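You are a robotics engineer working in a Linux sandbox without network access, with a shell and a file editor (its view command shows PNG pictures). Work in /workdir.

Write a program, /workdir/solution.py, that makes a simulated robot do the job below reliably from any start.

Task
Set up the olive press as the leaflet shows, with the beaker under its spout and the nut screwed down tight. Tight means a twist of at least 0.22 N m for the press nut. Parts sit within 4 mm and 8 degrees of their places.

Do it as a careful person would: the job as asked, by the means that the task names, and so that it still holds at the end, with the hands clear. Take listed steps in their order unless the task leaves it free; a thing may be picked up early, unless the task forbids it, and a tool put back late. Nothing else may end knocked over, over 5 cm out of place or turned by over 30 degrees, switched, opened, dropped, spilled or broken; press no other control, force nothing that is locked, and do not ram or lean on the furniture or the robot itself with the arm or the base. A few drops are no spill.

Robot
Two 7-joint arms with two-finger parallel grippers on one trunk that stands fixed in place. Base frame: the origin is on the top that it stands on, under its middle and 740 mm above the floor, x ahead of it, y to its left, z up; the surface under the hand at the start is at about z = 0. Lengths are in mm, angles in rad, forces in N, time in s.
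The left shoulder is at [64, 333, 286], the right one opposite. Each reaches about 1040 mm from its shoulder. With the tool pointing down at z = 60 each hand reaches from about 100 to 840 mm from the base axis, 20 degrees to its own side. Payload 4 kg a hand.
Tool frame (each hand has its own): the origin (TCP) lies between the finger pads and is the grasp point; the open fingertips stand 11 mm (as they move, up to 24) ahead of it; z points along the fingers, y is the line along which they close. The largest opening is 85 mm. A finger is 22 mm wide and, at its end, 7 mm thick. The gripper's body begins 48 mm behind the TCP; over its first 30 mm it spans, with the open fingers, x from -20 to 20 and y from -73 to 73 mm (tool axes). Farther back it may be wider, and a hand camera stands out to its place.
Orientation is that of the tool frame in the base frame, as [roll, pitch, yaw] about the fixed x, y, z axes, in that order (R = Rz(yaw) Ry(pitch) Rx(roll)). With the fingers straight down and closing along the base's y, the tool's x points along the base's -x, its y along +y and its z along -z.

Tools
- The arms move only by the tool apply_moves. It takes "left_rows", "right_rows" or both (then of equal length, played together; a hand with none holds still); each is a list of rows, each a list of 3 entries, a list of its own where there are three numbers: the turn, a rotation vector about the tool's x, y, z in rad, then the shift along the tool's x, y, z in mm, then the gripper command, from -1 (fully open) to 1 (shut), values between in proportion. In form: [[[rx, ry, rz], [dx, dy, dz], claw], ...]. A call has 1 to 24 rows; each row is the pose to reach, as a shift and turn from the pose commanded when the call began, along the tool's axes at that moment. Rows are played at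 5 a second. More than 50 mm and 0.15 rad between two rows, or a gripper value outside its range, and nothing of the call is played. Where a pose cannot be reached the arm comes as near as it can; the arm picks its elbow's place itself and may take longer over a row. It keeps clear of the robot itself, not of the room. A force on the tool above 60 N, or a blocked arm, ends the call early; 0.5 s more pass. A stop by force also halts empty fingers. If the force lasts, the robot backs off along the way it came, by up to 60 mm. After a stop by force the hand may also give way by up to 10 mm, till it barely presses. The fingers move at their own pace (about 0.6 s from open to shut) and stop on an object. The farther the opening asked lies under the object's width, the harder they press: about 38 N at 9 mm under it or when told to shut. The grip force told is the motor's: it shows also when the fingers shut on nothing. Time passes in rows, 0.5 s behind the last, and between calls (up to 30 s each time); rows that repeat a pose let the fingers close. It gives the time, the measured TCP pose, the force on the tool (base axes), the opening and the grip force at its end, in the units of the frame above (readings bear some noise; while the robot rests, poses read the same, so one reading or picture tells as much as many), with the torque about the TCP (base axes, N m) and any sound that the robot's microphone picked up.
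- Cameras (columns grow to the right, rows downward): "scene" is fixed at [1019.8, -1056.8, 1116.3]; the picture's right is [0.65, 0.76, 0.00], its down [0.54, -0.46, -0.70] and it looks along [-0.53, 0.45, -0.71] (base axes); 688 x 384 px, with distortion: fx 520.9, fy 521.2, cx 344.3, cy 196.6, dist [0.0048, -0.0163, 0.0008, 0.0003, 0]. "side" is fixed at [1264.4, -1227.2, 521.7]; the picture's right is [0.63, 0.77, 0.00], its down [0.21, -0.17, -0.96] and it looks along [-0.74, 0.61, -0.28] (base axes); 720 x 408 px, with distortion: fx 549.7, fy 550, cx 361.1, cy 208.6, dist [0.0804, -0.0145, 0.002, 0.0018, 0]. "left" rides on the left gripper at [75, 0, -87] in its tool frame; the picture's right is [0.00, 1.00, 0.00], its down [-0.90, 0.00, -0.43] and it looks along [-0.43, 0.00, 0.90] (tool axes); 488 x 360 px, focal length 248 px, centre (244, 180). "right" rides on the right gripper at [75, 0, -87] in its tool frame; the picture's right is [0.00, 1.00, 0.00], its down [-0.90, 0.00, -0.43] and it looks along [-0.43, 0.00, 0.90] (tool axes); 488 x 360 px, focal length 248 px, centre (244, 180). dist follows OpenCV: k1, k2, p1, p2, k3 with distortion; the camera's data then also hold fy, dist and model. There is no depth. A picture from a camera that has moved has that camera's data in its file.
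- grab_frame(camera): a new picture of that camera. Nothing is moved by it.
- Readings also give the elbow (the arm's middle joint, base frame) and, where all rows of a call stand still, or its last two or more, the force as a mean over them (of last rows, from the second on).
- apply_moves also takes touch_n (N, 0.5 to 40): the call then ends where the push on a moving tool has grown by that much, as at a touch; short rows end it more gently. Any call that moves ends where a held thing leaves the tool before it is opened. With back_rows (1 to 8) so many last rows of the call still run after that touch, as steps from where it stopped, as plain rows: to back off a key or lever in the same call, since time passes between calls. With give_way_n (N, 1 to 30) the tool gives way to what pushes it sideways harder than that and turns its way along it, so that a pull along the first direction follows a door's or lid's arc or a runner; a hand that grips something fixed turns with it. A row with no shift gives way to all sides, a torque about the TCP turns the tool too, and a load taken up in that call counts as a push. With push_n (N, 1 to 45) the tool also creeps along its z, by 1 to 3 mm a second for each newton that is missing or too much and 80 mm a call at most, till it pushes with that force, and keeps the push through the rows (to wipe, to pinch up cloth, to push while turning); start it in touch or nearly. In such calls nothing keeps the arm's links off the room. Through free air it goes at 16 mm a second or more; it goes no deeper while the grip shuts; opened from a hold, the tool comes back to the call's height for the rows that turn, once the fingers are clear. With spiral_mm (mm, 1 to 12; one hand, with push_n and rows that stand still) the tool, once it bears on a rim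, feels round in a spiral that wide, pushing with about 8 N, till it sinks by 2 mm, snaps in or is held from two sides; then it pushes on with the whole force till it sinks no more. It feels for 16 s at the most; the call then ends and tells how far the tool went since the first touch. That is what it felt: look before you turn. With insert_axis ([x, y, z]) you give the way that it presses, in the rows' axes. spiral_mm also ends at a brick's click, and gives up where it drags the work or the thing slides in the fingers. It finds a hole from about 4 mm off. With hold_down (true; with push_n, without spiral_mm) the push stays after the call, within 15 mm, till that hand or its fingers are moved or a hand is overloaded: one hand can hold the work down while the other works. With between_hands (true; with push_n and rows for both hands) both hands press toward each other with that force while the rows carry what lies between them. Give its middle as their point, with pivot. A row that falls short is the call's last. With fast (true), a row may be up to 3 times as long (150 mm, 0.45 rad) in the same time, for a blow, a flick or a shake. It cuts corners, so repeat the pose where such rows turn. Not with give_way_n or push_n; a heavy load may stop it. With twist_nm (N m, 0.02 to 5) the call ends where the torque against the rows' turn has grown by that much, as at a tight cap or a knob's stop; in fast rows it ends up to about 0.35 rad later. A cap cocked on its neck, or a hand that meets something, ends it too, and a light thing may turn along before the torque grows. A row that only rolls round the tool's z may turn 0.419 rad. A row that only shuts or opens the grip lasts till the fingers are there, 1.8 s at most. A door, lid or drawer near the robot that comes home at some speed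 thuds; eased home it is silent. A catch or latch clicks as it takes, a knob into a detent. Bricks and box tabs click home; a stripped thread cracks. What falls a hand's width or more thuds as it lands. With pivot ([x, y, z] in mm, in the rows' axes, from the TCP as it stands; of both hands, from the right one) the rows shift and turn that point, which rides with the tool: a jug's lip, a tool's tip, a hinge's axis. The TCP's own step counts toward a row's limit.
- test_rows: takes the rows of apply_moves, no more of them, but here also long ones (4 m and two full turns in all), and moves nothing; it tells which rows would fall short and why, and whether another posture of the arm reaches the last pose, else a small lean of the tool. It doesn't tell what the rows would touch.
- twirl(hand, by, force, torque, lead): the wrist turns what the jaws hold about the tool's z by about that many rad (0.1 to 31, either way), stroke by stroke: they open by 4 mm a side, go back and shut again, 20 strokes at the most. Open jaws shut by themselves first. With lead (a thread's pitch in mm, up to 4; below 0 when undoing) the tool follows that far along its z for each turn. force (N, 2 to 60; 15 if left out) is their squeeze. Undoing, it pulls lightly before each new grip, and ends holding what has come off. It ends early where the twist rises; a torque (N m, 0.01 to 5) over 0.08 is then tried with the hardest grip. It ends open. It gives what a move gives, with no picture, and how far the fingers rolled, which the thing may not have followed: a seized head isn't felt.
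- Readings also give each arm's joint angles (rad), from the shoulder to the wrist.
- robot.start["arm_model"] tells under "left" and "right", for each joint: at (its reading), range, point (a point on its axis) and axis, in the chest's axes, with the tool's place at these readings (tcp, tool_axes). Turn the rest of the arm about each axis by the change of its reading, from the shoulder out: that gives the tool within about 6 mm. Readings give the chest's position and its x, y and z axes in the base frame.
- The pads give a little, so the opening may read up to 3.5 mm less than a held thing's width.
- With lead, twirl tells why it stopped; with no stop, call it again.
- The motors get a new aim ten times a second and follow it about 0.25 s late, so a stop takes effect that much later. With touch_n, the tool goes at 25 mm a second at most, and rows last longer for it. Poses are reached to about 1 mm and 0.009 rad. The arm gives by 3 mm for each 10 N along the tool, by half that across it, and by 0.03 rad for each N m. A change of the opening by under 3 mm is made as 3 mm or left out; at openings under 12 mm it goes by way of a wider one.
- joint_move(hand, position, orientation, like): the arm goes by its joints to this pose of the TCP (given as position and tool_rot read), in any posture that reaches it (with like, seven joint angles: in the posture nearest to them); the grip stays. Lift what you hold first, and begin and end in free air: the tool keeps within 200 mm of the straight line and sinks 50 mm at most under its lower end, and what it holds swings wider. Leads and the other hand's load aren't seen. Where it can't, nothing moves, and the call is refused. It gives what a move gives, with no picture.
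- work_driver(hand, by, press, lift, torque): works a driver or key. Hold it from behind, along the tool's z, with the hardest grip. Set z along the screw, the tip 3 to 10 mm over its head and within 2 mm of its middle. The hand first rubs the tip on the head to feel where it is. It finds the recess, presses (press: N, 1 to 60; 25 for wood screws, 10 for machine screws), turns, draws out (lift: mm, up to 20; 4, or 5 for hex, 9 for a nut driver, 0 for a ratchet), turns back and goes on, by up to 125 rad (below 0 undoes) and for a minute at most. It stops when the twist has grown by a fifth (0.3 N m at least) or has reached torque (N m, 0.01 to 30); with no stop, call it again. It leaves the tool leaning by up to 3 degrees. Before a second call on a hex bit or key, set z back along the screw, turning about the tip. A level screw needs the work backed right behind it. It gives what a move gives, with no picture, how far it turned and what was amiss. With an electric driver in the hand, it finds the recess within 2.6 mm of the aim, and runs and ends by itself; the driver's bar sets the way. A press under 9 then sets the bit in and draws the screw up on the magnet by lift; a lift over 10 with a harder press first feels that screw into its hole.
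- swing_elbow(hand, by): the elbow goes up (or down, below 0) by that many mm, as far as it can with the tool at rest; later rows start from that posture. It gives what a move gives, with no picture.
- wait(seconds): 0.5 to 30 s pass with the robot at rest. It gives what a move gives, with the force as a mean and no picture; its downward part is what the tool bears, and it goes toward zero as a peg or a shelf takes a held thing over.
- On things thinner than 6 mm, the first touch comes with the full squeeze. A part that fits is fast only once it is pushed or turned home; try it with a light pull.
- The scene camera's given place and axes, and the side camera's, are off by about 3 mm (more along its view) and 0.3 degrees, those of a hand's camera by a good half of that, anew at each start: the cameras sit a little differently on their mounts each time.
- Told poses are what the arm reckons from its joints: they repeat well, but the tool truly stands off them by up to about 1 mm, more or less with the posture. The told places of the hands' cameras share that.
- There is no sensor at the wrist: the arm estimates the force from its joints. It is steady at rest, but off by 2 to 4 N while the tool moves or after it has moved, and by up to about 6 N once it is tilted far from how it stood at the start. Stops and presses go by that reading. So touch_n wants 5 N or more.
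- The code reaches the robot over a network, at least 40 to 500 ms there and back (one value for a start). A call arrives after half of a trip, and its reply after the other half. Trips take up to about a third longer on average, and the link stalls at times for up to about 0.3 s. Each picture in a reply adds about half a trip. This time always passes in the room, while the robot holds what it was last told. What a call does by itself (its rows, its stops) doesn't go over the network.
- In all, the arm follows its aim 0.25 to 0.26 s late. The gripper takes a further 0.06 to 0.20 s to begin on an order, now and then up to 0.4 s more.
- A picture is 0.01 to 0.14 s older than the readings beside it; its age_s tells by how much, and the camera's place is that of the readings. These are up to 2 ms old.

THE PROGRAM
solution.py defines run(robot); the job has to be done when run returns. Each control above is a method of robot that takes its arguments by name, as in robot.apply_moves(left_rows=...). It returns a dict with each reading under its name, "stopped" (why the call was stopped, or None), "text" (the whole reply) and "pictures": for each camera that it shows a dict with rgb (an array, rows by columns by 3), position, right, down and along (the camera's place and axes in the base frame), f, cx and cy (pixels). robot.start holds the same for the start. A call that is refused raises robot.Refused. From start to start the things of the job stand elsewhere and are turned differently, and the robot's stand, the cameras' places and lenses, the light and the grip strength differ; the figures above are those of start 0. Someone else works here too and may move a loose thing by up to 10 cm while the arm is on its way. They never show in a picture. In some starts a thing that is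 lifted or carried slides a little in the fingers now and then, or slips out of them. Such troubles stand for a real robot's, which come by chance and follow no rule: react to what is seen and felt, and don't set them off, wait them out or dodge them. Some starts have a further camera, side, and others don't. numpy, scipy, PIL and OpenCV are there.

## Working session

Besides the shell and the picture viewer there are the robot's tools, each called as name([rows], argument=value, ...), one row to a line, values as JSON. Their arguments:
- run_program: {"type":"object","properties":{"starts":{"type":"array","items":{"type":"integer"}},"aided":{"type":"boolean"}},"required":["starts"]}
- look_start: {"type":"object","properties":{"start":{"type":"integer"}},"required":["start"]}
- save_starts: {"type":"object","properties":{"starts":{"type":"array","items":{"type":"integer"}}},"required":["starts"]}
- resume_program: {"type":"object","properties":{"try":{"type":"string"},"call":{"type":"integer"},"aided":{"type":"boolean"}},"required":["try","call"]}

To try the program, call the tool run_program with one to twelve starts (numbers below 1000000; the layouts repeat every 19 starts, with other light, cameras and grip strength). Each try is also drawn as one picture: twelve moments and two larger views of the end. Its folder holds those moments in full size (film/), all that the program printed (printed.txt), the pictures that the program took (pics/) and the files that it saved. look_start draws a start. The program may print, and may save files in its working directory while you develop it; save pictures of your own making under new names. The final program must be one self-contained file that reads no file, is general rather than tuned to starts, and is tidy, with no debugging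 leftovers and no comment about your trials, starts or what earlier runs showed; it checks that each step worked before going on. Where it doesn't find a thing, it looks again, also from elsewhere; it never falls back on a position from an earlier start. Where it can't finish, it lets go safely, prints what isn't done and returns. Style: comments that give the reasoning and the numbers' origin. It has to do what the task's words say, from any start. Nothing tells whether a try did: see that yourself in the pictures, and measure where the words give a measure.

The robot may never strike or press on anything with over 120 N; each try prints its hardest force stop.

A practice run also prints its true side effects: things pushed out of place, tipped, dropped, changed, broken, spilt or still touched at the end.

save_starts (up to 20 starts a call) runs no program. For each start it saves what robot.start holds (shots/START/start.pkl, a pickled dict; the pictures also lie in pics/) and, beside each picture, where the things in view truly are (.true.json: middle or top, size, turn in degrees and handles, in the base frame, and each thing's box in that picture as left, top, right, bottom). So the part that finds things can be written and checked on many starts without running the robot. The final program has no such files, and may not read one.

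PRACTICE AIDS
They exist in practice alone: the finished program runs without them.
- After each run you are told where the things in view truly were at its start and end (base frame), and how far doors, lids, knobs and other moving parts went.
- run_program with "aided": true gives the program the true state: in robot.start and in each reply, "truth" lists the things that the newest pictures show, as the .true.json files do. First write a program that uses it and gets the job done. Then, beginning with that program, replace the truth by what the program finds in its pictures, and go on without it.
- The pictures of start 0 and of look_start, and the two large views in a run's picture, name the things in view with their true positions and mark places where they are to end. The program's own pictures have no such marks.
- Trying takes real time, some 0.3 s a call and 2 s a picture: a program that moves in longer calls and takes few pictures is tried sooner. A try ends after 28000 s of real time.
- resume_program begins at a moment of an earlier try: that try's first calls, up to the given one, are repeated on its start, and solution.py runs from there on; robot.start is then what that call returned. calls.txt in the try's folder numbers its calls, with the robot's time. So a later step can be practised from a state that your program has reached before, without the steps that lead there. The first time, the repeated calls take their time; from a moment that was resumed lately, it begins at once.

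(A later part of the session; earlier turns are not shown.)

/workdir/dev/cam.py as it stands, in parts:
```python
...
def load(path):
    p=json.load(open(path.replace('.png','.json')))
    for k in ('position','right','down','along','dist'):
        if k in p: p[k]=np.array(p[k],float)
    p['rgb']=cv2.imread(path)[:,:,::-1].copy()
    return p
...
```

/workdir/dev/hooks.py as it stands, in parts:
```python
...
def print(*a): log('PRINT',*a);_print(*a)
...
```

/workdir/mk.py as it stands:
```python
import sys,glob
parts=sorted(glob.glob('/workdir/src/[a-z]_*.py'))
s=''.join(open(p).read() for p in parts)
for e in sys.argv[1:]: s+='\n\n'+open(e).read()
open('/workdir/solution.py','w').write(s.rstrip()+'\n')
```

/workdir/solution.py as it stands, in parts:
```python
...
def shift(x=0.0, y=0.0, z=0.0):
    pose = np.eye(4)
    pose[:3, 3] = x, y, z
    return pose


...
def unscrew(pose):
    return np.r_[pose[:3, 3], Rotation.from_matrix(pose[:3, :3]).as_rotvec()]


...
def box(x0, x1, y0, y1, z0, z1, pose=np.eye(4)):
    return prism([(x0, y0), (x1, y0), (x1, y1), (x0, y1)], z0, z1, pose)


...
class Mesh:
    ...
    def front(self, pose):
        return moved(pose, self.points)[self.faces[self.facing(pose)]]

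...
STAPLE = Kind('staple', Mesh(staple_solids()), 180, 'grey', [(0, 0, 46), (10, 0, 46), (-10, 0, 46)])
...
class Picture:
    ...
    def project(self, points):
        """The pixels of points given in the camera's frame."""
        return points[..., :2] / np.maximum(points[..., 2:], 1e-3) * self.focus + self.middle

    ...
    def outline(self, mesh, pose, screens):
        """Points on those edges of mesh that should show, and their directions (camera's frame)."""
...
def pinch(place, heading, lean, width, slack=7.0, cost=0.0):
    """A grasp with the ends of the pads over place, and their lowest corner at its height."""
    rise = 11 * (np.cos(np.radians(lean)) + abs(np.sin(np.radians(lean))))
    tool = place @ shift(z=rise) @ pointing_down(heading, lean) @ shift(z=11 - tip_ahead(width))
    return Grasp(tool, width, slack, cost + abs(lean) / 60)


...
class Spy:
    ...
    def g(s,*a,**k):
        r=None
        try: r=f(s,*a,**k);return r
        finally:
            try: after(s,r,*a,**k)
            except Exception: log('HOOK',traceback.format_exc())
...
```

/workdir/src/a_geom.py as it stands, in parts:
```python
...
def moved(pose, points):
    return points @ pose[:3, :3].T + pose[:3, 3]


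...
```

```bash
cd /workdir; for s in 41 43; do echo == $s; cut -c1-200 runs/017_start$s/log.txt | grep -v 'force on the tool changed.*XXX' | head -95; done
```

```text
== 41
[86 118s]   review 7 {'new': 17}
[86 118s] press [ 244.5 -300.2    0.     0.     0.    -0. ] [(array([0. , 0. , 1.1]), array([ 0.3,  0.3,  1.1,  0.2,  0.2, -0. ])), (array([-0.7,  0.2,  0.5]), array([-0.4, -0.5, -0.7, -0.2, -0.1,  0.
[86 118s] STATE 0
[87 118s] plan beaker right at [ 158.4 -724.7    0.3] lean 20 room 20.0/3.6 ease 29/12
[100 164s]   held [ 0.6 -0.  -0.2 -0.  -0.2 -0. ] share [79 78 79 79 78] w 55.2
[110 193s]   held [ 0.7 -0.  -0.4 -0.  -0.1  0. ] share [82 81 82 82 81] w 55.2
[115 202s]   held [ 0.8  0.  -0.5  0.2 -0.2  0.2] share [89 90 91 91 90] w 55.2
[117 206s]     r 8 {'touch_n': 9.0} [ 375.8 -302.2   62.2] F [-0.7 -0.1  0.9] el [ 295. -424.  622.] w 55.2 33.6 stopped in row 7 (right hand): the force on the tool changed by as muc
[123 212s]   inspect beaker fresh [128.3   0.5  16.6   0.4   0.4 135. ] misfit 1.3 share [95 94 93 93 94] 
[123 212s] STATE 1
[127 221s] plan mat left at [ 433.6 -497.6    0.3] lean 45 room 20.0/5.0 ease 11/37
[138 242s]   held [-3.3 -1.8  8.4 -3.6 -5.8 -8. ] share [33 65 78 80 79] w 35.6
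[142 251s]   held [-2.7 -2.2  7.6 -3.3 -8.1 -7.4] share [74 78 77 77 78] w 34.9
[147 262s]   held [-4.3 -1.5  4.  -2.1 -3.7 -3.9] share [ 81  80 100 100 100] w 34.9
[155 276s]   inspect mat fresh [ -6.5   6.   75.6  -0.    0.1 135. ] misfit 8.8 share [98 98 99 99 98] 
[166 295s]   inspect mat fresh [ 0.5  1.5 75.6 -0.1 -0.2 -0.1] misfit 1.7 share [ 98 100 100 100 100] 
[166 295s] STATE 2
[170 305s] plan mat right at [ 396.4 -698.3    0.1] lean -45 room 20.0/5.1 ease 31/33
[180 325s]   held [ 0.3  0.   0.3 -1.1 -0.2  2.4] share [89 89 89 89 89] w 37.7
[184 333s]   held [ 0.5  0.   0.3 -1.  -0.1  2.4] share [92 92 92 92 92] w 37.7
[189 344s]   held [ 0.4  0.2 -0.1 -1.1 -0.1  2.9] share [90 91 91 91 91] w 37.7
[191 348s]     r 7 {'touch_n': 9.0} [ 290.5 -292.   131.8] F [2.1 1.  1.4] el [ 223. -171.  640.] w 37.7 31.7 stopped in row 7 (right hand): the force on the tool changed by as muc
[197 355s]   inspect mat fresh [ 8.7  0.3 99.4  0.3 -0.1 -0.2] misfit 8.9 share [91 90 91 91 90] 
[218 387s]   inspect mat fresh [ 1.4 -0.7 99.8  0.3 -0.4  0. ] misfit 2.5 share [87 87 87 87 87] SECOND LOOK
[229 403s]   inspect mat fresh [ 0.5  0.  99.1  0.2 -0.7  1.5] misfit 1.7 share [80 82 88 89 90] 
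[229 403s] STATE 3
[232 409s] plan basket half left at [ 123.  -176.3    0.1] lean 32 room 17.9/8.5 ease 15/30
[242 424s]   held [-1.   0.6  0.1  1.3  0.4 -0.4] share [94 93 92 92 93] w 9.7
[245 429s]   held [-2.6  0.2  2.3  1.1  3.9  0.2] share [92 90 91 91 90] w 9.2
[249 437s]   held [-2.5  0.2  2.5  1.1  3.9  0. ] share [91 89 90 90 89] w 9.2
[251 442s]     l 8 {'touch_n': 9.0} [ 197.4 -253.5  159.8] F [1.9 1.8 1.7] el [194.  97. 609.] w 9.2 33.5 stopped in row 8 (left hand): the force on the tool changed by as much
[257 449s]   inspect basket half fresh [   0.6    0.5   75.4    0.1    0.1 -180. ] misfit 0.8 share [91 90 92 92 90] 
[260 458s] plan basket half right at [ 207.3 -539.6    0.7] lean 20 room 20.0/8.0 ease 8/15
[270 476s]   held [ 0.1 -0.3  1.  -0.7  0.3  0.5] share [83 83 83 83 83] w 8.8
[271 481s]     r 21  [ 167.  -523.   182.9] F [-0.3  0.1 -0.1] el [  58. -391.  702.] w 0.0 27.3 stopped in row 6 (right hand): the held thing left the tool; the comma heard: thud
[271 481s] PRINT Setback: the right arm did not arrive (stopped in row 6 (right hand): the held thing left the tool; the commanded pose is now the measured one).
[275 484s]   review 1 {'new': [('basket half', [222.0, -553.0, 0.0])]}
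[276 484s] plan basket half right at [ 221.9 -553.1    0.1] lean 20 room 20.0/8.0 ease 10/15
[285 499s]   held [ 0.1 -0.3  0.3 -0.7  0.6  0.6] share [84 84 83 83 84] w 8.8
[290 516s]   held [ 0.2 -0.4  0.8 -1.6 -0.4  0.2] share [84 83 82 82 83] w 8.8
[295 525s]   held [ 0.6 -0.5 -0.7 -1.9 -0.3  0.1] share [76 80 78 78 79] w 8.8
[297 529s]     r 8 {'touch_n': 9.0} [ 299.7 -338.4  156. ] F [1.1 0.3 2. ] el [ 167. -304.  692.] w 9.2 33.6 stopped in row 8 (right hand): the force on the tool changed by as muc
[303 536s]   inspect basket half other [  0.6   0.4  75.5   0.1  -0.4 180. ] misfit 1.1 share [88 87 87 87 87] 
[303 536s]   inspect basket half fresh [-0.3  0.2 75.4 -0.1  0.   0.3] misfit 0.8 share [85 86 86 86 86] 
[303 536s] STATE 4
[304 536s] plan staple right at [ 297.3 -572.2   14.4] lean 0 room 7.7/5.4 ease 11/14
[315 558s]   held [-6.9 -0.4 10.6 -0.8 -1.1 -1.7] share [77 78 86 90 83] w 34.0
[320 573s]   held [-4.3 -0.2  6.7 -0.3 -1.7 -1.1] share [73 82 82 82 83] w 34.0
[322 577s]     r 16 {'touch_n': 9.0} [ 244.8 -218.4  197.7] F [ 0.7 -0.2  1.8] el [  34. -336.  706.] w 34.0 33.9 stopped in row 13 (right hand): the force on the tool changed by as mu
[322 577s] PRINT Setback: the right arm did not arrive (stopped in row 13 (right hand): the force on the tool changed by as much as was asked; the commanded pose now lies on the row's line, as far alo
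[327 596s]     r 24 {'touch_n': 9.0} [ 298.  -570.7   94.8] F [ 1.2 -0.1  1. ] el [ 172. -468.  667.] w 34.0 34.5 stopped in row 24 (right hand): the force on the tool changed by as mu
[335 604s]   review 1 {'gone': [('staple', [298.0, -572.0])], 'lacks': ['staple']}
[341 612s]   review 1 {'lacks': ['staple']}
[345 616s]   review 1 {'lacks': ['staple']}
[349 620s]   review 1 {'lacks': ['staple']}
[381 656s]   review 7 {'lacks': ['staple']}
[382 656s] plan staple right at [ 285.7 -517.3   14.3] lean -15 room 9.3/3.2 ease 25/26
[385 662s]   review 1 {'lacks': ['staple']}
[391 671s]   held [-4.  -0.4  5.2 -0.4 -4.2  0.1] share [57 65 82 85 84] w 34.0
[396 684s]   held [-3.2 -0.4  4.8 -0.5 -4.6  0.1] share [81 80 83 83 80] w 34.0
[400 690s]   held [-2.9 -0.3  4.5 -0.5 -4.5 -0.1] share [96 96 95 95 96] w 34.0
[418 712s]   inspect staple fresh [ -1.7  86.3 117.7  -5.2   1.2   0.7] misfit 8.1 share [67 67 79 84 82] SECOND LOOK
[423 721s] plan staple left at [ 242.8 -213.9  117.7] lean 0 room 6.6/5.4 ease 43/38
[427 729s]   review 1 {'lacks': ['staple']}
[433 738s]   held [-4.1  0.5  5.6  0.9 -5.  -0.3] share [69 73 96 95 95] w 34.0
[436 740s]   held [-4.1  0.5  5.7  0.8 -4.9 -0.3] share [91 91 91 91 91] w 34.0
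[438 745s]     l 15 {'touch_n': 9.0} [ 246.  -218.1  195.1] F [ 2.6  0.1 -1.9] el [149.  84. 615.] w 34.0 34.1 stopped in row 13 (left hand): the force on the tool changed by as muc
[438 745s] PRINT Setback: the left arm did not arrive (stopped in row 13 (left hand): the force on the tool changed by as much as was asked; the commanded pose now lies on the row's line, as far along
[449 760s]   review 1 {'lacks': ['staple']}
[453 763s]   review 1 {'lacks': ['staple']}
[457 766s]   review 1 {'lacks': ['staple']}
[461 770s]   review 1 {'lacks': ['staple']}
[493 808s]   review 7 {'lacks': ['staple']}
[494 808s] plan staple right at [ 242.8 -213.9  117.7] lean 0 room 6.6/5.4 ease 20/14
[498 817s]   review 1 {'lacks': ['staple']}
[504 825s]   held [-9.  -1.2  3.5 -2.1  0.6 -1.8] share [54 46 80 83 82] w 34.0
[507 828s]   held [-9.5 -1.1  4.2 -1.9  0.2 -1.8] share [83 88 85 85 84] w 34.0
[509 832s]     r 15 {'touch_n': 9.0} [ 246.6 -204.2  197.7] F [ 1.1 -0.5 -0.2] el [  53. -337.  707.] w 34.0 33.5 stopped in row 12 (right hand): the force on the tool changed by as mu
[509 832s] PRINT Setback: the right arm did not arrive (stopped in row 12 (right hand): the force on the tool changed by as much as was asked; the commanded pose now lies on the row's line, as far alo
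[513 840s]     r 1  [ 246.  -196.3  171.9] F [0.9 0.5 2.3] el [ 106. -323.  704.] w 37.9 0.1  heard: thud
[520 846s]   review 1 {'lacks': ['staple']}
[524 850s]   review 1 {'moved': [('thrust disc', 2.6)], 'lacks': ['staple']}
[528 854s]   review 1 {'lacks': ['staple']}
[532 858s]   review 1 {'lacks': ['staple']}
[565 899s]   review 7 {'lacks': ['staple']}
[566 899s] plan staple right at [ 242.8 -213.9  117.7] lean -15 room 9.4/3.2 ease 33/26
[570 908s]   review 1 {'lacks': ['staple']}
[576 916s]   held [ 0.  0.  0.  0. -0.  0.] share [83 88 85 85 84] w 0.0
[576 916s] PRINT Setback: the staple is not in the fingers.
[580 919s]   review 1 {'lacks': ['staple']}
[584 925s]   review 1 {'lacks': ['staple']}
[588 928s]   review 1 {'lacks': ['staple']}
[592 932s]   review 1 {'lacks': ['staple']}
[625 974s]   review 7 {'lacks': ['staple']}
[625 974s] PRINT Setback: no staple is in sight.
== 43
[82 134s]   review 7 {'new': 17}
[82 134s] press [ 245.1 -299.8    0.     0.     0.     0.1] [(array([0., 0., 1.]), array([ 0.5,  0.7,  0.3, -0. ,  0. ,  0. ])), (array([0.3, 0.3, 0.5]), array([-0.3,  0.9, -1.9,  0.1, -0.1, -0. ]))]
[82 134s] STATE 0
[83 134s] plan beaker right at [ 219.8 -746.7    0.4] lean 0 room 20.0/12.5 ease 18/6
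[92 168s]   held [-0.5 -0.  -0.   0.1 -1.1 -0.3] share [83 85 85 85 85] w 55.3
[96 178s]   held [-0.2  0.  -0.7  0.2 -1.1 -0.4] share [86 85 86 86 85] w 55.3
[101 188s]   held [-0.   0.1 -0.9  0.2 -1.1 -0.5] share [86 87 85 85 87] w 55.3
[103 192s]     r 8 {'touch_n': 9.0} [ 373.4 -299.7   59.7] F [-0.3 -0.6  0.4] el [ 250. -296.  660.] w 55.3 43.8 stopped in row 7 (right hand): the force on the tool changed by as muc
[109 200s]   inspect beaker fresh [128.5   0.1  17.4   0.2   0.5 -15. ] misfit 2.0 share [90 94 94 94 94] 
[109 200s] STATE 1
[110 200s] plan mat right at [ 420.2 -498.1    0.2] lean -45 room 20.0/5.1 ease 35/40
[120 225s]   held [-0.1 -0.2 -0.2  0.  -0.1 -0.3] share [95 96 96 96 96] w 38.8
[124 233s]   held [-0.3 -0.2 -0.1  0.1  0.1 -0.5] share [91 92 91 91 92] w 38.8
[129 247s]   held [-0.1 -0.4 -0.4  0.1  0.4 -0.6] share [90 90 90 90 90] w 38.8
[131 251s]     r 8 {'touch_n': 9.0} [ 289.1 -283.8  108.5] F [ 2.6 -1.2 -0.5] el [ 302. -419.  619.] w 38.8 42.8 stopped in row 7 (right hand): the force on the tool changed by as muc
[137 261s]   inspect mat fresh [ 7.6  5.5 75.9 -0.1  0.2 30. ] misfit 9.5 share [98 99 98 98 99] 
[148 284s]   inspect mat fresh [ 0.9  0.4 76.8 -0.1  0.2  0.1] misfit 2.1 share [98 99 98 98 99] 
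[148 284s] STATE 2
[149 284s] plan mat right at [ 433.1 -701.6   -0. ] lean -45 room 20.0/5.1 ease 33/34
[159 304s]   held [ 1.  -0.8  0.2 -0.8 -0.2  1.9] share [91 92 92 92 92] w 38.4
[163 314s]   held [ 1.1 -1.1  0.3 -0.9 -0.3  1.7] share [89 90 88 88 90] w 38.4
[168 327s]   held [ 1.1 -1.1 -0.  -1.  -0.6  2. ] share [93 93 93 93 93] w 38.4
[170 331s]     r 9 {'touch_n': 9.0} [ 293.  -292.2  132.4] F [ 0.3  0.6 -0.2] el [ 247. -199.  639.] w 38.4 38.9 stopped in row 8 (right hand): the force on the tool changed by as muc
[176 341s]   inspect mat fresh [ 9.3 -0.4 99.2  0.1  0.   0.2] misfit 9.4 share [97 98 97 97 98] 
[197 378s]   inspect mat fresh [ 1.6  0.  99.7 -0.  -0.3 -0.2] misfit 2.4 share [93 93 94 94 93] SECOND LOOK
[217 411s]   inspect mat fresh [ 1.7 -0.1 99.6 -0.1 -0.2  0.1] misfit 2.4 share [93 93 92 92 93] SECOND LOOK
[237 444s]   inspect mat fresh [ 1.7 -0.2 99.7  0.  -0.5  0.1] misfit 2.6 share [93 94 94 94 94] SECOND LOOK
[258 478s]   inspect mat fresh [ 1.3 -0.1 99.6 -0.1 -0.3  0. ] misfit 2.2 share [92 92 94 94 92] SECOND LOOK
[258 478s] STATE 3
[262 488s] plan basket half left at [256.8 -64.8   0.3] lean 32 room 20.0/7.9 ease 17/30
[272 506s]   held [-0.2  0.5  0.4  1.8 -0.  -0.7] share [90 91 91 91 91] w 10.0
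[275 513s]   held [-0.3  0.6  0.9  2.  -0.1 -0.6] share [92 92 91 91 92] w 10.0
[280 527s]   held [-0.3  0.5  0.9  2.  -0.  -0.6] share [90 90 90 90 90] w 10.0
[288 542s]   inspect basket half fresh [  0.8  -0.6  75.2  -0.   -0.  179.8] misfit 1.2 share [90 90 90 90 90] 
[291 552s] plan basket half right at [ 230.5 -556.8    0.6] lean 20 room 20.0/8.4 ease 8/24
[301 574s]   held [-0.4 -0.1  0.  -0.5  0.6  0.1] share [83 84 85 85 84] w 8.8
[306 593s]   held [-0.1 -0.2  0.  -0.4  0.3  0.2] share [81 81 80 80 81] w 8.8
[311 604s]   held [-0.5 -0.3  0.3 -0.6  1.   0.1] share [78 78 76 76 78] w 8.8
[313 609s]     r 8 {'touch_n': 9.0} [ 310.6 -318.1  156.9] F [ 0.   1.5 -0.4] el [ 158. -299.  694.] w 8.8 43.7 stopped in row 8 (right hand): the force on the tool changed by as muc
[319 618s]   inspect basket half other [  0.3  -0.1  75.4  -0.1  -0.2 179.8] misfit 0.7 share [88 90 90 90 90] 
[319 618s]   inspect basket half fresh [ 0.2  1.3 75.3  0.1  0.2 -0.1] misfit 1.4 share [85 87 88 88 87] 
[319 618s] STATE 4
[320 618s] plan staple right at [ 300.5 -507.    14.6] lean -15 room 8.2/6.1 ease 26/6
[329 638s]   held [-5.8 -0.1  7.3 -1.1  0.7 -2. ] share [66 78 82 82 82] w 34.0
[332 645s]   held [-6.1 -0.2  7.7 -0.8  0.3 -1.7] share [74 73 72 72 73] w 34.0
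[334 650s]     r 15 {'touch_n': 9.0} [ 246.1 -225.3  200.2] F [ 1.6 -2.  -0.4] el [   7. -313.  703.] w 34.0 43.7 stopped in row 12 (right hand): the force on the tool changed by as mu
[334 650s] PRINT Setback: the right arm did not arrive (stopped in row 12 (right hand): the force on the tool changed by as much as was asked; the commanded pose now lies on the row's line, as far alo
[337 662s]     r 24 {'touch_n': 9.0} [ 302.2 -514.    97.1] F [ 0.6 -0.4  0.7] el [ 186. -482.  657.] w 34.0 43.5 stopped in row 24 (right hand): the force on the tool changed by as mu
[345 671s]   review 1 {'gone': [('staple', [301.0, -506.0])], 'lacks': ['staple']}
[349 677s]   review 1 {'new': [('staple', [299.0, -509.0, 14.0])], 'moved': [('block', 2.9)]}
[350 677s] plan staple right at [ 298.9 -509.1   14.2] lean -15 room 9.8/2.6 ease 26/26
[353 684s]   review 1 {'gone': [('staple rest', [292.0, -479.0]), ('staple', [299.0, -509.0])], 'new': [('staple rest', [292.0, -479.0, -0.0])], 'lacks': ['staple']}
[353 684s] PRINT Setback: something has been moved.
[357 689s]   review 1 {'lacks': ['staple']}
[361 694s]   review 1 {'new': [('staple', [299.0, -510.0, 14.0])]}
[362 694s] plan staple right at [ 298.9 -510.    13.9] lean -15 room 9.8/2.6 ease 26/26
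[365 700s]   review 1 {'gone': [('staple rest', [292.0, -480.0]), ('staple', [299.0, -510.0])], 'lacks': ['staple rest', 'staple']}
[365 700s] PRINT Setback: something has been moved.
[369 704s]   review 1 {'lacks': ['staple rest', 'staple']}
[373 710s]   review 1 {'new': [('staple rest', [292.0, -479.0, 0.0]), ('staple', [299.0, -509.0, 14.0])]}
[374 710s] plan staple right at [ 299.  -509.2   14. ] lean -15 room 9.8/2.6 ease 26/26
[377 716s]   review 1 {'gone': [('staple rest', [292.0, -479.0]), ('staple', [299.0, -509.0])], 'lacks': ['staple rest', 'staple']}
[377 716s] PRINT Setback: something has been moved.
[381 721s]   review 1 {'lacks': ['staple rest', 'staple']}
[385 726s]   review 1 {'new': [('staple rest', [292.0, -479.0, 0.0]), ('staple', [299.0, -510.0, 14.0])]}
[386 726s] plan staple right at [ 299.3 -509.7   14. ] lean -15 room 9.9/2.6 ease 26/26
[389 733s]   review 1 {'gone': [('staple rest', [292.0, -479.0]), ('staple', [299.0, -510.0])], 'lacks': ['staple rest', 'staple']}
[389 733s] PRINT Setback: something has been moved.
[393 738s]   review 1 {'lacks': ['staple rest', 'staple']}
[397 743s]   review 1 {'new': [('staple rest', [292.0, -479.0, 0.0]), ('staple', [299.0, -510.0, 14.0])]}
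[398 743s] plan staple right at [ 299.1 -509.6   14. ] lean -15 room 9.8/2.6 ease 26/26
[401 749s]   review 1 {'gone': [('staple rest', [292.0, -479.0]), ('staple', [299.0, -510.0])], 'lacks': ['staple rest', 'staple']}
[401 749s] PRINT Setback: something has been moved.
[405 754s]   review 1 {'lacks': ['staple rest', 'staple']}
[409 759s]   review 1 {'new': [('staple rest', [292.0, -480.0, 0.0]), ('staple', [299.0, -510.0, 14.0])]}
[410 759s] plan staple right at [ 298.8 -509.9   14. ] lean -15 room 9.8/2.6 ease 26/26
[413 765s]   review 1 {'gone': [('staple rest', [292.0, -480.0]), ('staple', [299.0, -510.0])], 'lacks': ['staple rest', 'staple']}
[413 765s] PRINT Setback: something has been moved.
[417 770s]   review 1 {'lacks': ['staple rest', 'staple']}
[421 776s]   review 1 {'new': [('staple rest', [292.0, -479.0, -0.0]), ('staple', [299.0, -510.0, 14.0])]}
[422 776s] plan staple right at [ 298.9 -509.8   14. ] lean -15 room 9.8/2.6 ease 26/26
[425 782s]   review 1 {'gone': [('staple rest', [292.0, -479.0]), ('staple', [299.0, -510.0])], 'lacks': ['staple rest', 'staple']}
[425 782s] PRINT Setback: something has been moved.
[429 787s]   review 1 {'lacks': ['staple rest', 'staple']}
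[433 793s]   review 1 {'new': [('staple rest', [292.0, -480.0, 0.0]), ('staple', [299.0, -510.0, 14.0])]}
[434 793s] plan staple right at [ 298.9 -509.9   14. ] lean -15 room 9.7/2.6 ease 26/26
[437 799s]   review 1 {'gone': [('staple rest', [292.0, -480.0]), ('staple', [299.0, -510.0])], 'lacks': ['staple rest', 'staple']}
[437 799s] PRINT Setback: something has been moved.
[441 804s]   review 1 {'lacks': ['staple rest', 'staple']}
[445 810s]   review 1 {'new': [('staple rest', [292.0, -479.0, 0.0]), ('staple', [300.0, -509.0, 14.0])]}
[446 810s] plan staple right at [ 299.6 -509.2   14. ] lean -15 room 9.8/2.6 ease 26/26
[449 816s]   review 1 {'gone': [('staple rest', [292.0, -479.0]), ('staple', [300.0, -509.0])], 'lacks': ['staple rest', 'staple']}
[449 816s] PRINT Setback: something has been moved.
[453 821s]   review 1 {'new': [('staple rest', [292.0, -479.0, 0.0])], 'lacks': ['staple']}
[457 826s]   review 1 {'new': [('staple', [299.0, -510.0, 14.0])]}
```

```bash
cd /workdir; cat > dev/crop.py <<'EOF'
# crop.py out cols scale x0 y0 x1 y1 files...
import sys,cv2,numpy as np
out,cols,k=sys.argv[1],int(sys.argv[2]),float(sys.argv[3]);x0,y0,x1,y1=map(int,sys.argv[4:8])
ims=[]
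for f in sys.argv[8:]:
    im=cv2.resize(cv2.imread(f)[y0:y1,x0:x1],None,fx=k,fy=k,interpolation=cv2.INTER_CUBIC);cv2.putText(im,f.split('/')[-1][:12]+' '+f.split('/')[-2][-6:],(3,14),0,.5,(0,255,255));ims.append(im)
while len(ims)%cols: ims.append(0*ims[0])
cv2.imwrite(out,np.vstack([np.hstack(ims[i:i+cols]) for i in range(0,len(ims),cols)]))
EOF
python3 dev/crop.py v/a.png 3 1.3 330 400 650 720 runs/017_start41/o{315,320,391,400}_held.jpg runs/017_start43/o329_held.jpg runs/013_start2/o305_held.jpg
```

```text
(no output)
```

View /workdir/v/a.png

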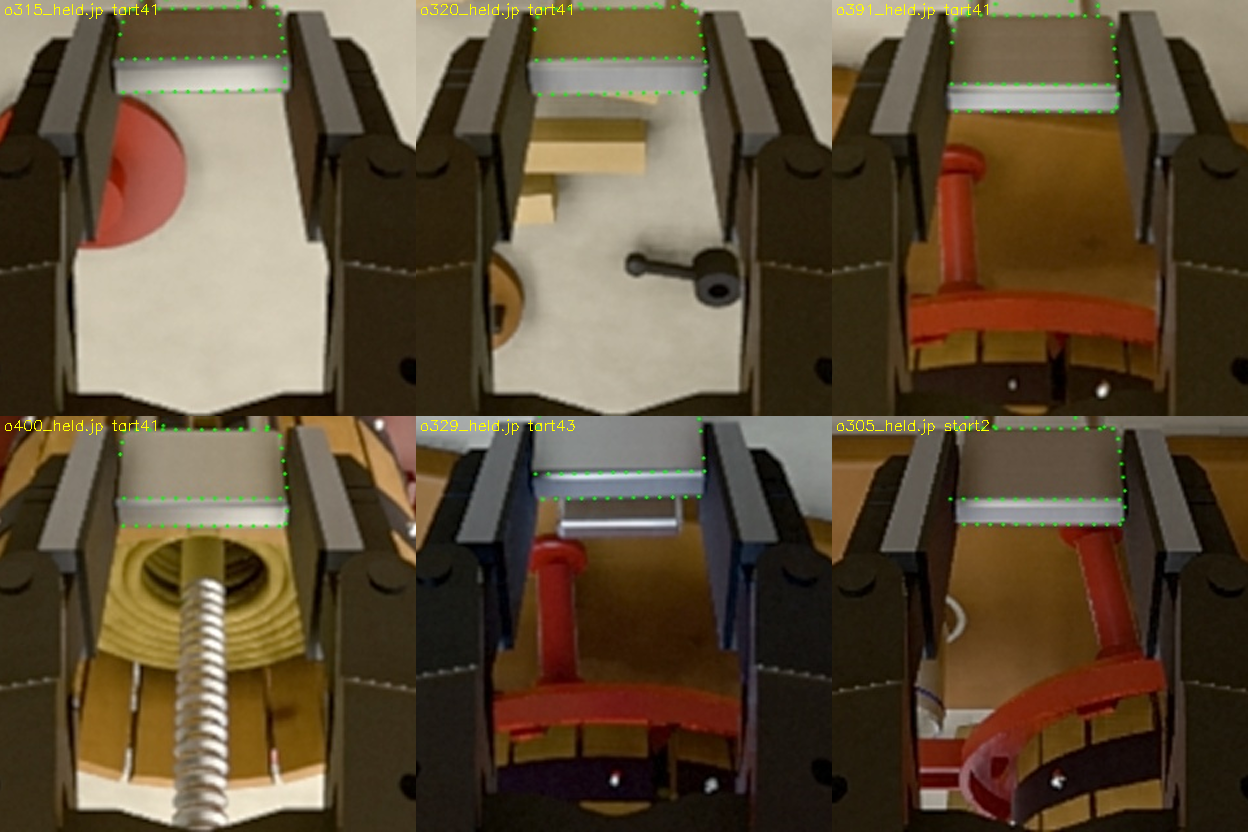

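```bash
cd /workdir; python3 mk.py; cat > dev/lp.py <<'EOF'
import sys;sys.path.insert(0,'/workdir')
import pickle,glob,numpy as np,cv2
from solution import *
np.set_printoptions(suppress=True,precision=1,linewidth=200)
def P6(T): u=unscrew(T);return np.r_[u[:3],np.degrees(u[3:])]
def lp(run,n):
    d=pickle.load(open(f'/workdir/runs/{run}/p{n:03d}.pkl','rb'))
    return Picture(dict(rgb=cv2.imdecode(d['png'],1),f=d['f'],cx=d['c'][0],cy=d['c'][1]),d['tool'],d['mount'],d['opening'])
def ov(p,items,k=6,box=None,gam=.75):
    im=cv2.resize(p.rgb[:,:,::-1],None,fx=k,fy=k,interpolation=cv2.INTER_CUBIC);im=((im/255.)**gam*255).astype(np.uint8).copy()
    for mesh,T,*o in items:
        e=inv(p.eye);pts,_=p.outline(mesh,e@T,[m.front(e@w) for m,w in (o[0] if o else [])])
        for u,v in p.project(pts): cv2.circle(im,(int((k*(u+.5)-.5)*16),int((k*(v+.5)-.5)*16)),16 if k>2 else 10,(0,255,0),-1,cv2.LINE_AA,4)
    return im if box is None else im[box[1]*k:box[3]*k,box[0]*k:box[2]*k]
def mont(ims,cols,out='/workdir/v/a.png'):
    while len(ims)%cols: ims.append(0*ims[0])
    cv2.imwrite(out,np.vstack([np.hstack(ims[i:i+cols]) for i in range(0,len(ims),cols)]))
EOF
cat > dev/t_st.py <<'EOF'
from lp import *
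ims=[]
for run,n,lean in [('017_start41',315,0),('017_start41',320,0),('017_start41',391,-15),('017_start41',396,-15),('017_start43',329,-15),('017_start43',332,-15)]:
    p=lp(run,n);g=pinch(shift(0,0,32),90,lean,34)
    ims.append(ov(p,[(STAPLE.mesh,p.tool@inv(g.tool))],5,(200,170,290,250)))
mont(ims,3)
EOF
cd dev; python3 t_st.py
```

```text
(no output)
```

View /workdir/v/a.png

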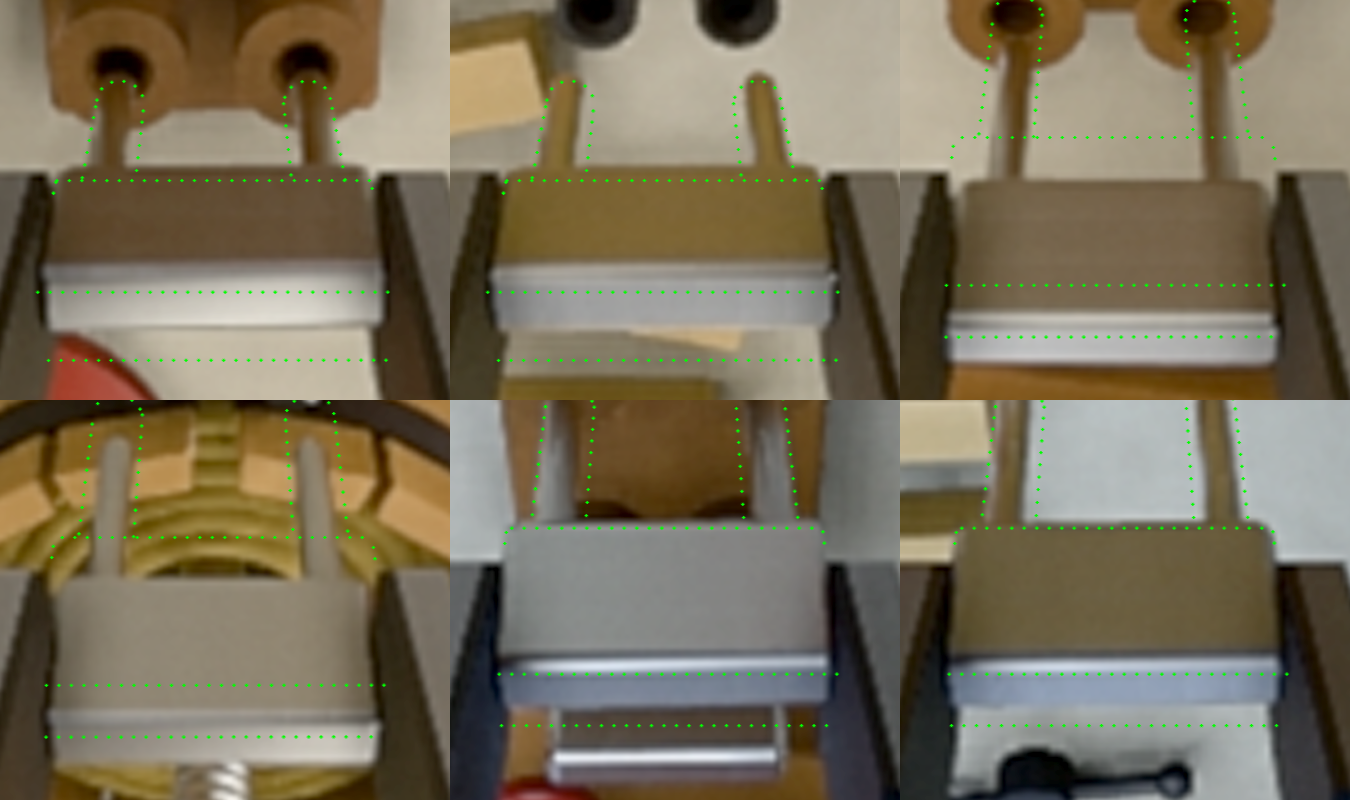

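```bash
cd /workdir; python3 - <<'EOF'
import json,glob
seen=set()
for f in glob.glob('shots/0/pics/*.true.json'):
    for t in json.load(open(f))['things']:
        if t['name'] not in seen: seen.add(t['name']);print({k:v for k,v in t.items() if k not in('box','centre','yaw')})
EOF
cat > dev/t_st.py <<'EOF'
from lp import *
def face(p,T,x=None,y=None,k=9):
    u=np.arange(-22,22,1/k);v=np.arange(52,-6,-1/k);uu,vv=np.meshgrid(u,v)
    X=np.c_[uu.ravel(),np.full(uu.size,y),vv.ravel()]
    q=p.project(moved(inv(p.eye)@T,X)).astype(np.float32).reshape(*uu.shape,2)
    im=cv2.remap(p.rgb[:,:,::-1].copy(),q,None,cv2.INTER_CUBIC);im=((im/255.)**.75*255).astype(np.uint8)
    for b in range(-4,52,2):
        r=int((52-b)*k);im[r,::9]=(0,255,0) if b%10 else (0,0,255)
        if b%10==0: cv2.putText(im,str(b),(0,r),0,.4,(0,255,255))
    for a in range(-20,21,2): im[-12:,int((a+22)*k)]=(0,255,0) if a%10 else (0,0,255)
    return im
ims=[]
for run,n,lean,y,w in [('017_start41',320,0,3,0),('017_start41',396,-15,-3,0),('017_start43',332,-15,0,0)]:
  for yy in (0,4):
    best=[]
    p=lp(run,n)
    if run=='017_start41': p0=lp(run,n-5);c=(298,-572) if n==320 else (287,-517)
    else: p0=lp(run,n-3);c=(300,-507)
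    print(n,moved(inv(p0.tool),np.array([*c,44+32])),[ (y,moved(inv(pinch(shift(0,y,32),90,lean,34).tool),np.array([0,0,32])).round(1)) for y in (-3,0,3)])
    y=min((-3,0,3),key=lambda y:norm(moved(inv(p0.tool),np.array([*c,76]))-moved(inv(pinch(shift(0,y,32),90,lean,34).tool),np.array([0,0,32]))))
    ims.append(face(p,p.tool@inv(pinch(shift(0,y,32),90,lean,34).tool),y=yy))
mont(ims[::2]+ims[1::2],3)
EOF
cd dev; python3 t_st.py
```

```text
{'name': 'oil beaker', 'size': [56.0, 56.0, 46.0], 'tilt': 0, 'foot_top_z': [0.0, 46.0]}
{'name': 'filled press mat', 'size': [114.0, 114.0, 23.0], 'tilt': 0, 'foot_top_z': [0.0, 23.0]}
{'name': 'basket half', 'size': [179.0, 69.0, 80.0], 'tilt': 0, 'foot_top_z': [0.0, 80.0]}
{'name': 'basket staple', 'size': [8.0, 34.0, 46.0], 'tilt': 0, 'foot_top_z': [14.0, 60.0]}
{'name': 'half plate', 'size': [122.0, 59.0, 32.0], 'tilt': 0, 'foot_top_z': [0.0, 32.0]}
{'name': 'press block', 'size': [24.0, 84.0, 24.0], 'tilt': 0, 'foot_top_z': [0.0, 24.0]}
{'name': 'thrust disc', 'size': [76.0, 76.0, 18.0], 'tilt': 0, 'foot_top_z': [0.0, 18.0]}
{'name': 'press nut', 'size': [132.0, 34.0, 22.0], 'tilt': 0, 'foot_top_z': [0.0, 22.0]}
{'name': 'staple rest', 'size': [100.0, 52.0, 40.0], 'tilt': 0, 'foot_top_z': [0.0, 40.0]}
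320 [ 2.9  0.  23.8] [(-3, array([ 3. , -0. , 23.4])), (0, array([ 0. , -0. , 23.4])), (3, array([-3. , -0. , 23.4]))]
320 [ 2.9  0.  23.8] [(-3, array([ 3. , -0. , 23.4])), (0, array([ 0. , -0. , 23.4])), (3, array([-3. , -0. , 23.4]))]
396 [ 0.3 -1.4 26.4] [(-3, array([ 6.4, -0. , 24.6])), (0, array([ 3.5, -0. , 25.4])), (3, array([ 0.6, -0. , 26.2]))]
396 [ 0.3 -1.4 26.4] [(-3, array([ 6.4, -0. , 24.6])), (0, array([ 3.5, -0. , 25.4])), (3, array([ 0.6, -0. , 26.2]))]
332 [ 7.  -0.5 24.4] [(-3, array([ 6.4, -0. , 24.6])), (0, array([ 3.5, -0. , 25.4])), (3, array([ 0.6, -0. , 26.2]))]
332 [ 7.  -0.5 24.4] [(-3, array([ 6.4, -0. , 24.6])), (0, array([ 3.5, -0. , 25.4])), (3, array([ 0.6, -0. , 26.2]))]
```

View /workdir/v/a.png

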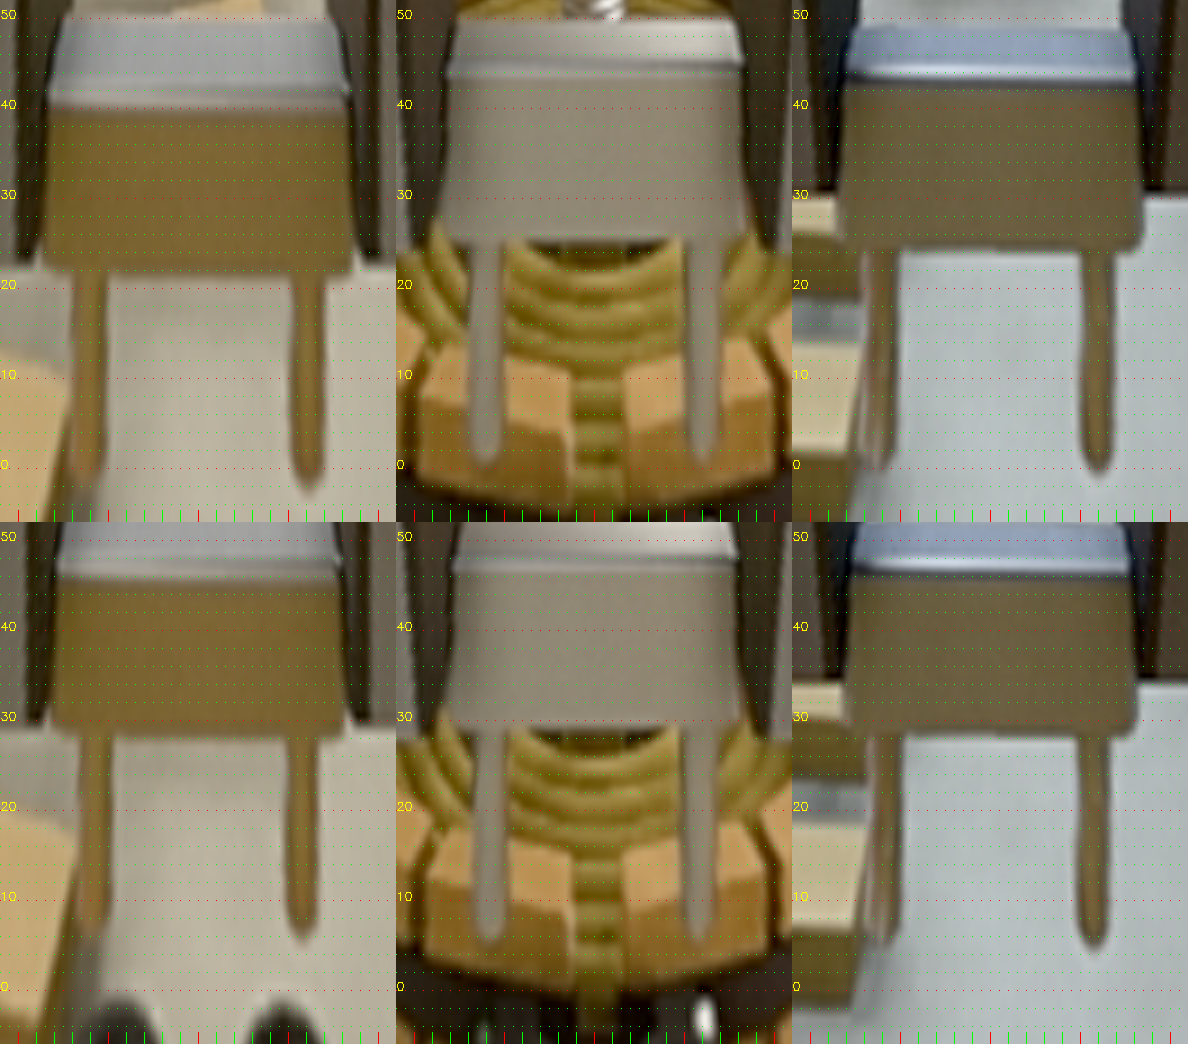

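```bash
cd /workdir; ls runs/017_start41/p*.pkl | sed 's/.*\///' | tr '\n' ' '; cat > dev/t_st.py <<'EOF'
from lp import *
ims=[]
for f in sorted(glob.glob('/workdir/runs/017_start41/p*.pkl')):
    n=int(f[-7:-4])
    if not 330<n<630: continue
    p=lp('017_start41',n)
    for c in ((208,-607,4),(133,13,4)):
        if c[0]==133 and n<515: continue
        q=moved(inv(p.eye),np.array(c,float));u,v=p.project(q).astype(int)
        if 30<u<458 and 30<v<330 and q[2]>0 and len(ims)<24:
            im=ov(p,[],4,(u-28,v-28,u+28,v+28)).copy();cv2.putText(im,'%d d%d'%(n,norm(q)),(3,14),0,.5,(0,0,255));ims.append(im)
mont(ims,6)
EOF
cd dev; python3 t_st.py
```

```text
p003.pkl p006.pkl p015.pkl p021.pkl p026.pkl p031.pkl p042.pkl p047.pkl p053.pkl p059.pkl p063.pkl p067.pkl p074.pkl p078.pkl p082.pkl p086.pkl p094.pkl p100.pkl p110.pkl p115.pkl p123.pkl p132.pkl p138.pkl p142.pkl p147.pkl p155.pkl p166.pkl p174.pkl p180.pkl p184.pkl p189.pkl p197.pkl p208.pkl p212.pkl p218.pkl p229.pkl p236.pkl p242.pkl p245.pkl p249.pkl p257.pkl p264.pkl p270.pkl p275.pkl p279.pkl p285.pkl p290.pkl p295.pkl p303.pkl p309.pkl p315.pkl p320.pkl p335.pkl p341.pkl p345.pkl p349.pkl p354.pkl p358.pkl p362.pkl p369.pkl p373.pkl p377.pkl p381.pkl p385.pkl p391.pkl p396.pkl p400.pkl p408.pkl p413.pkl p418.pkl p427.pkl p433.pkl p436.pkl p449.pkl p453.pkl p457.pkl p461.pkl p466.pkl p470.pkl p474.pkl p481.pkl p485.pkl p489.pkl p493.pkl p498.pkl p504.pkl p507.pkl p520.pkl p524.pkl p528.pkl p532.pkl p538.pkl p542.pkl p546.pkl p553.pkl p557.pkl p561.pkl p565.pkl p570.pkl p576.pkl p580.pkl p584.pkl p588.pkl p592.pkl p598.pkl p602.pkl p606.pkl p613.pkl p617.pkl p621.pkl p625.pkl p629.pkl p634.pkl p638.pkl p642.pkl p647.pkl p651.pkl p655.pkl p662.pkl p666.pkl p670.pkl p674.pkl p678.pkl p683.pkl p687.pkl p691.pkl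 p696.pkl p700.pkl p704.pkl p711.pkl p715.pkl p719.pkl p723.pkl p727.pkl p732.pkl p736.pkl p740.pkl p745.pkl p749.pkl p753.pkl p760.pkl p764.pkl p768.pkl p772.pkl p776.pkl p781.pkl p785.pkl p789.pkl p794.pkl p798.pkl p802.pkl p809.pkl p813.pkl p817.pkl p821.pkl p825.pkl p830.pkl p834.pkl p838.pkl p843.pkl p847.pkl p851.pkl p858.pkl p862.pkl p866.pkl p870.pkl 
```

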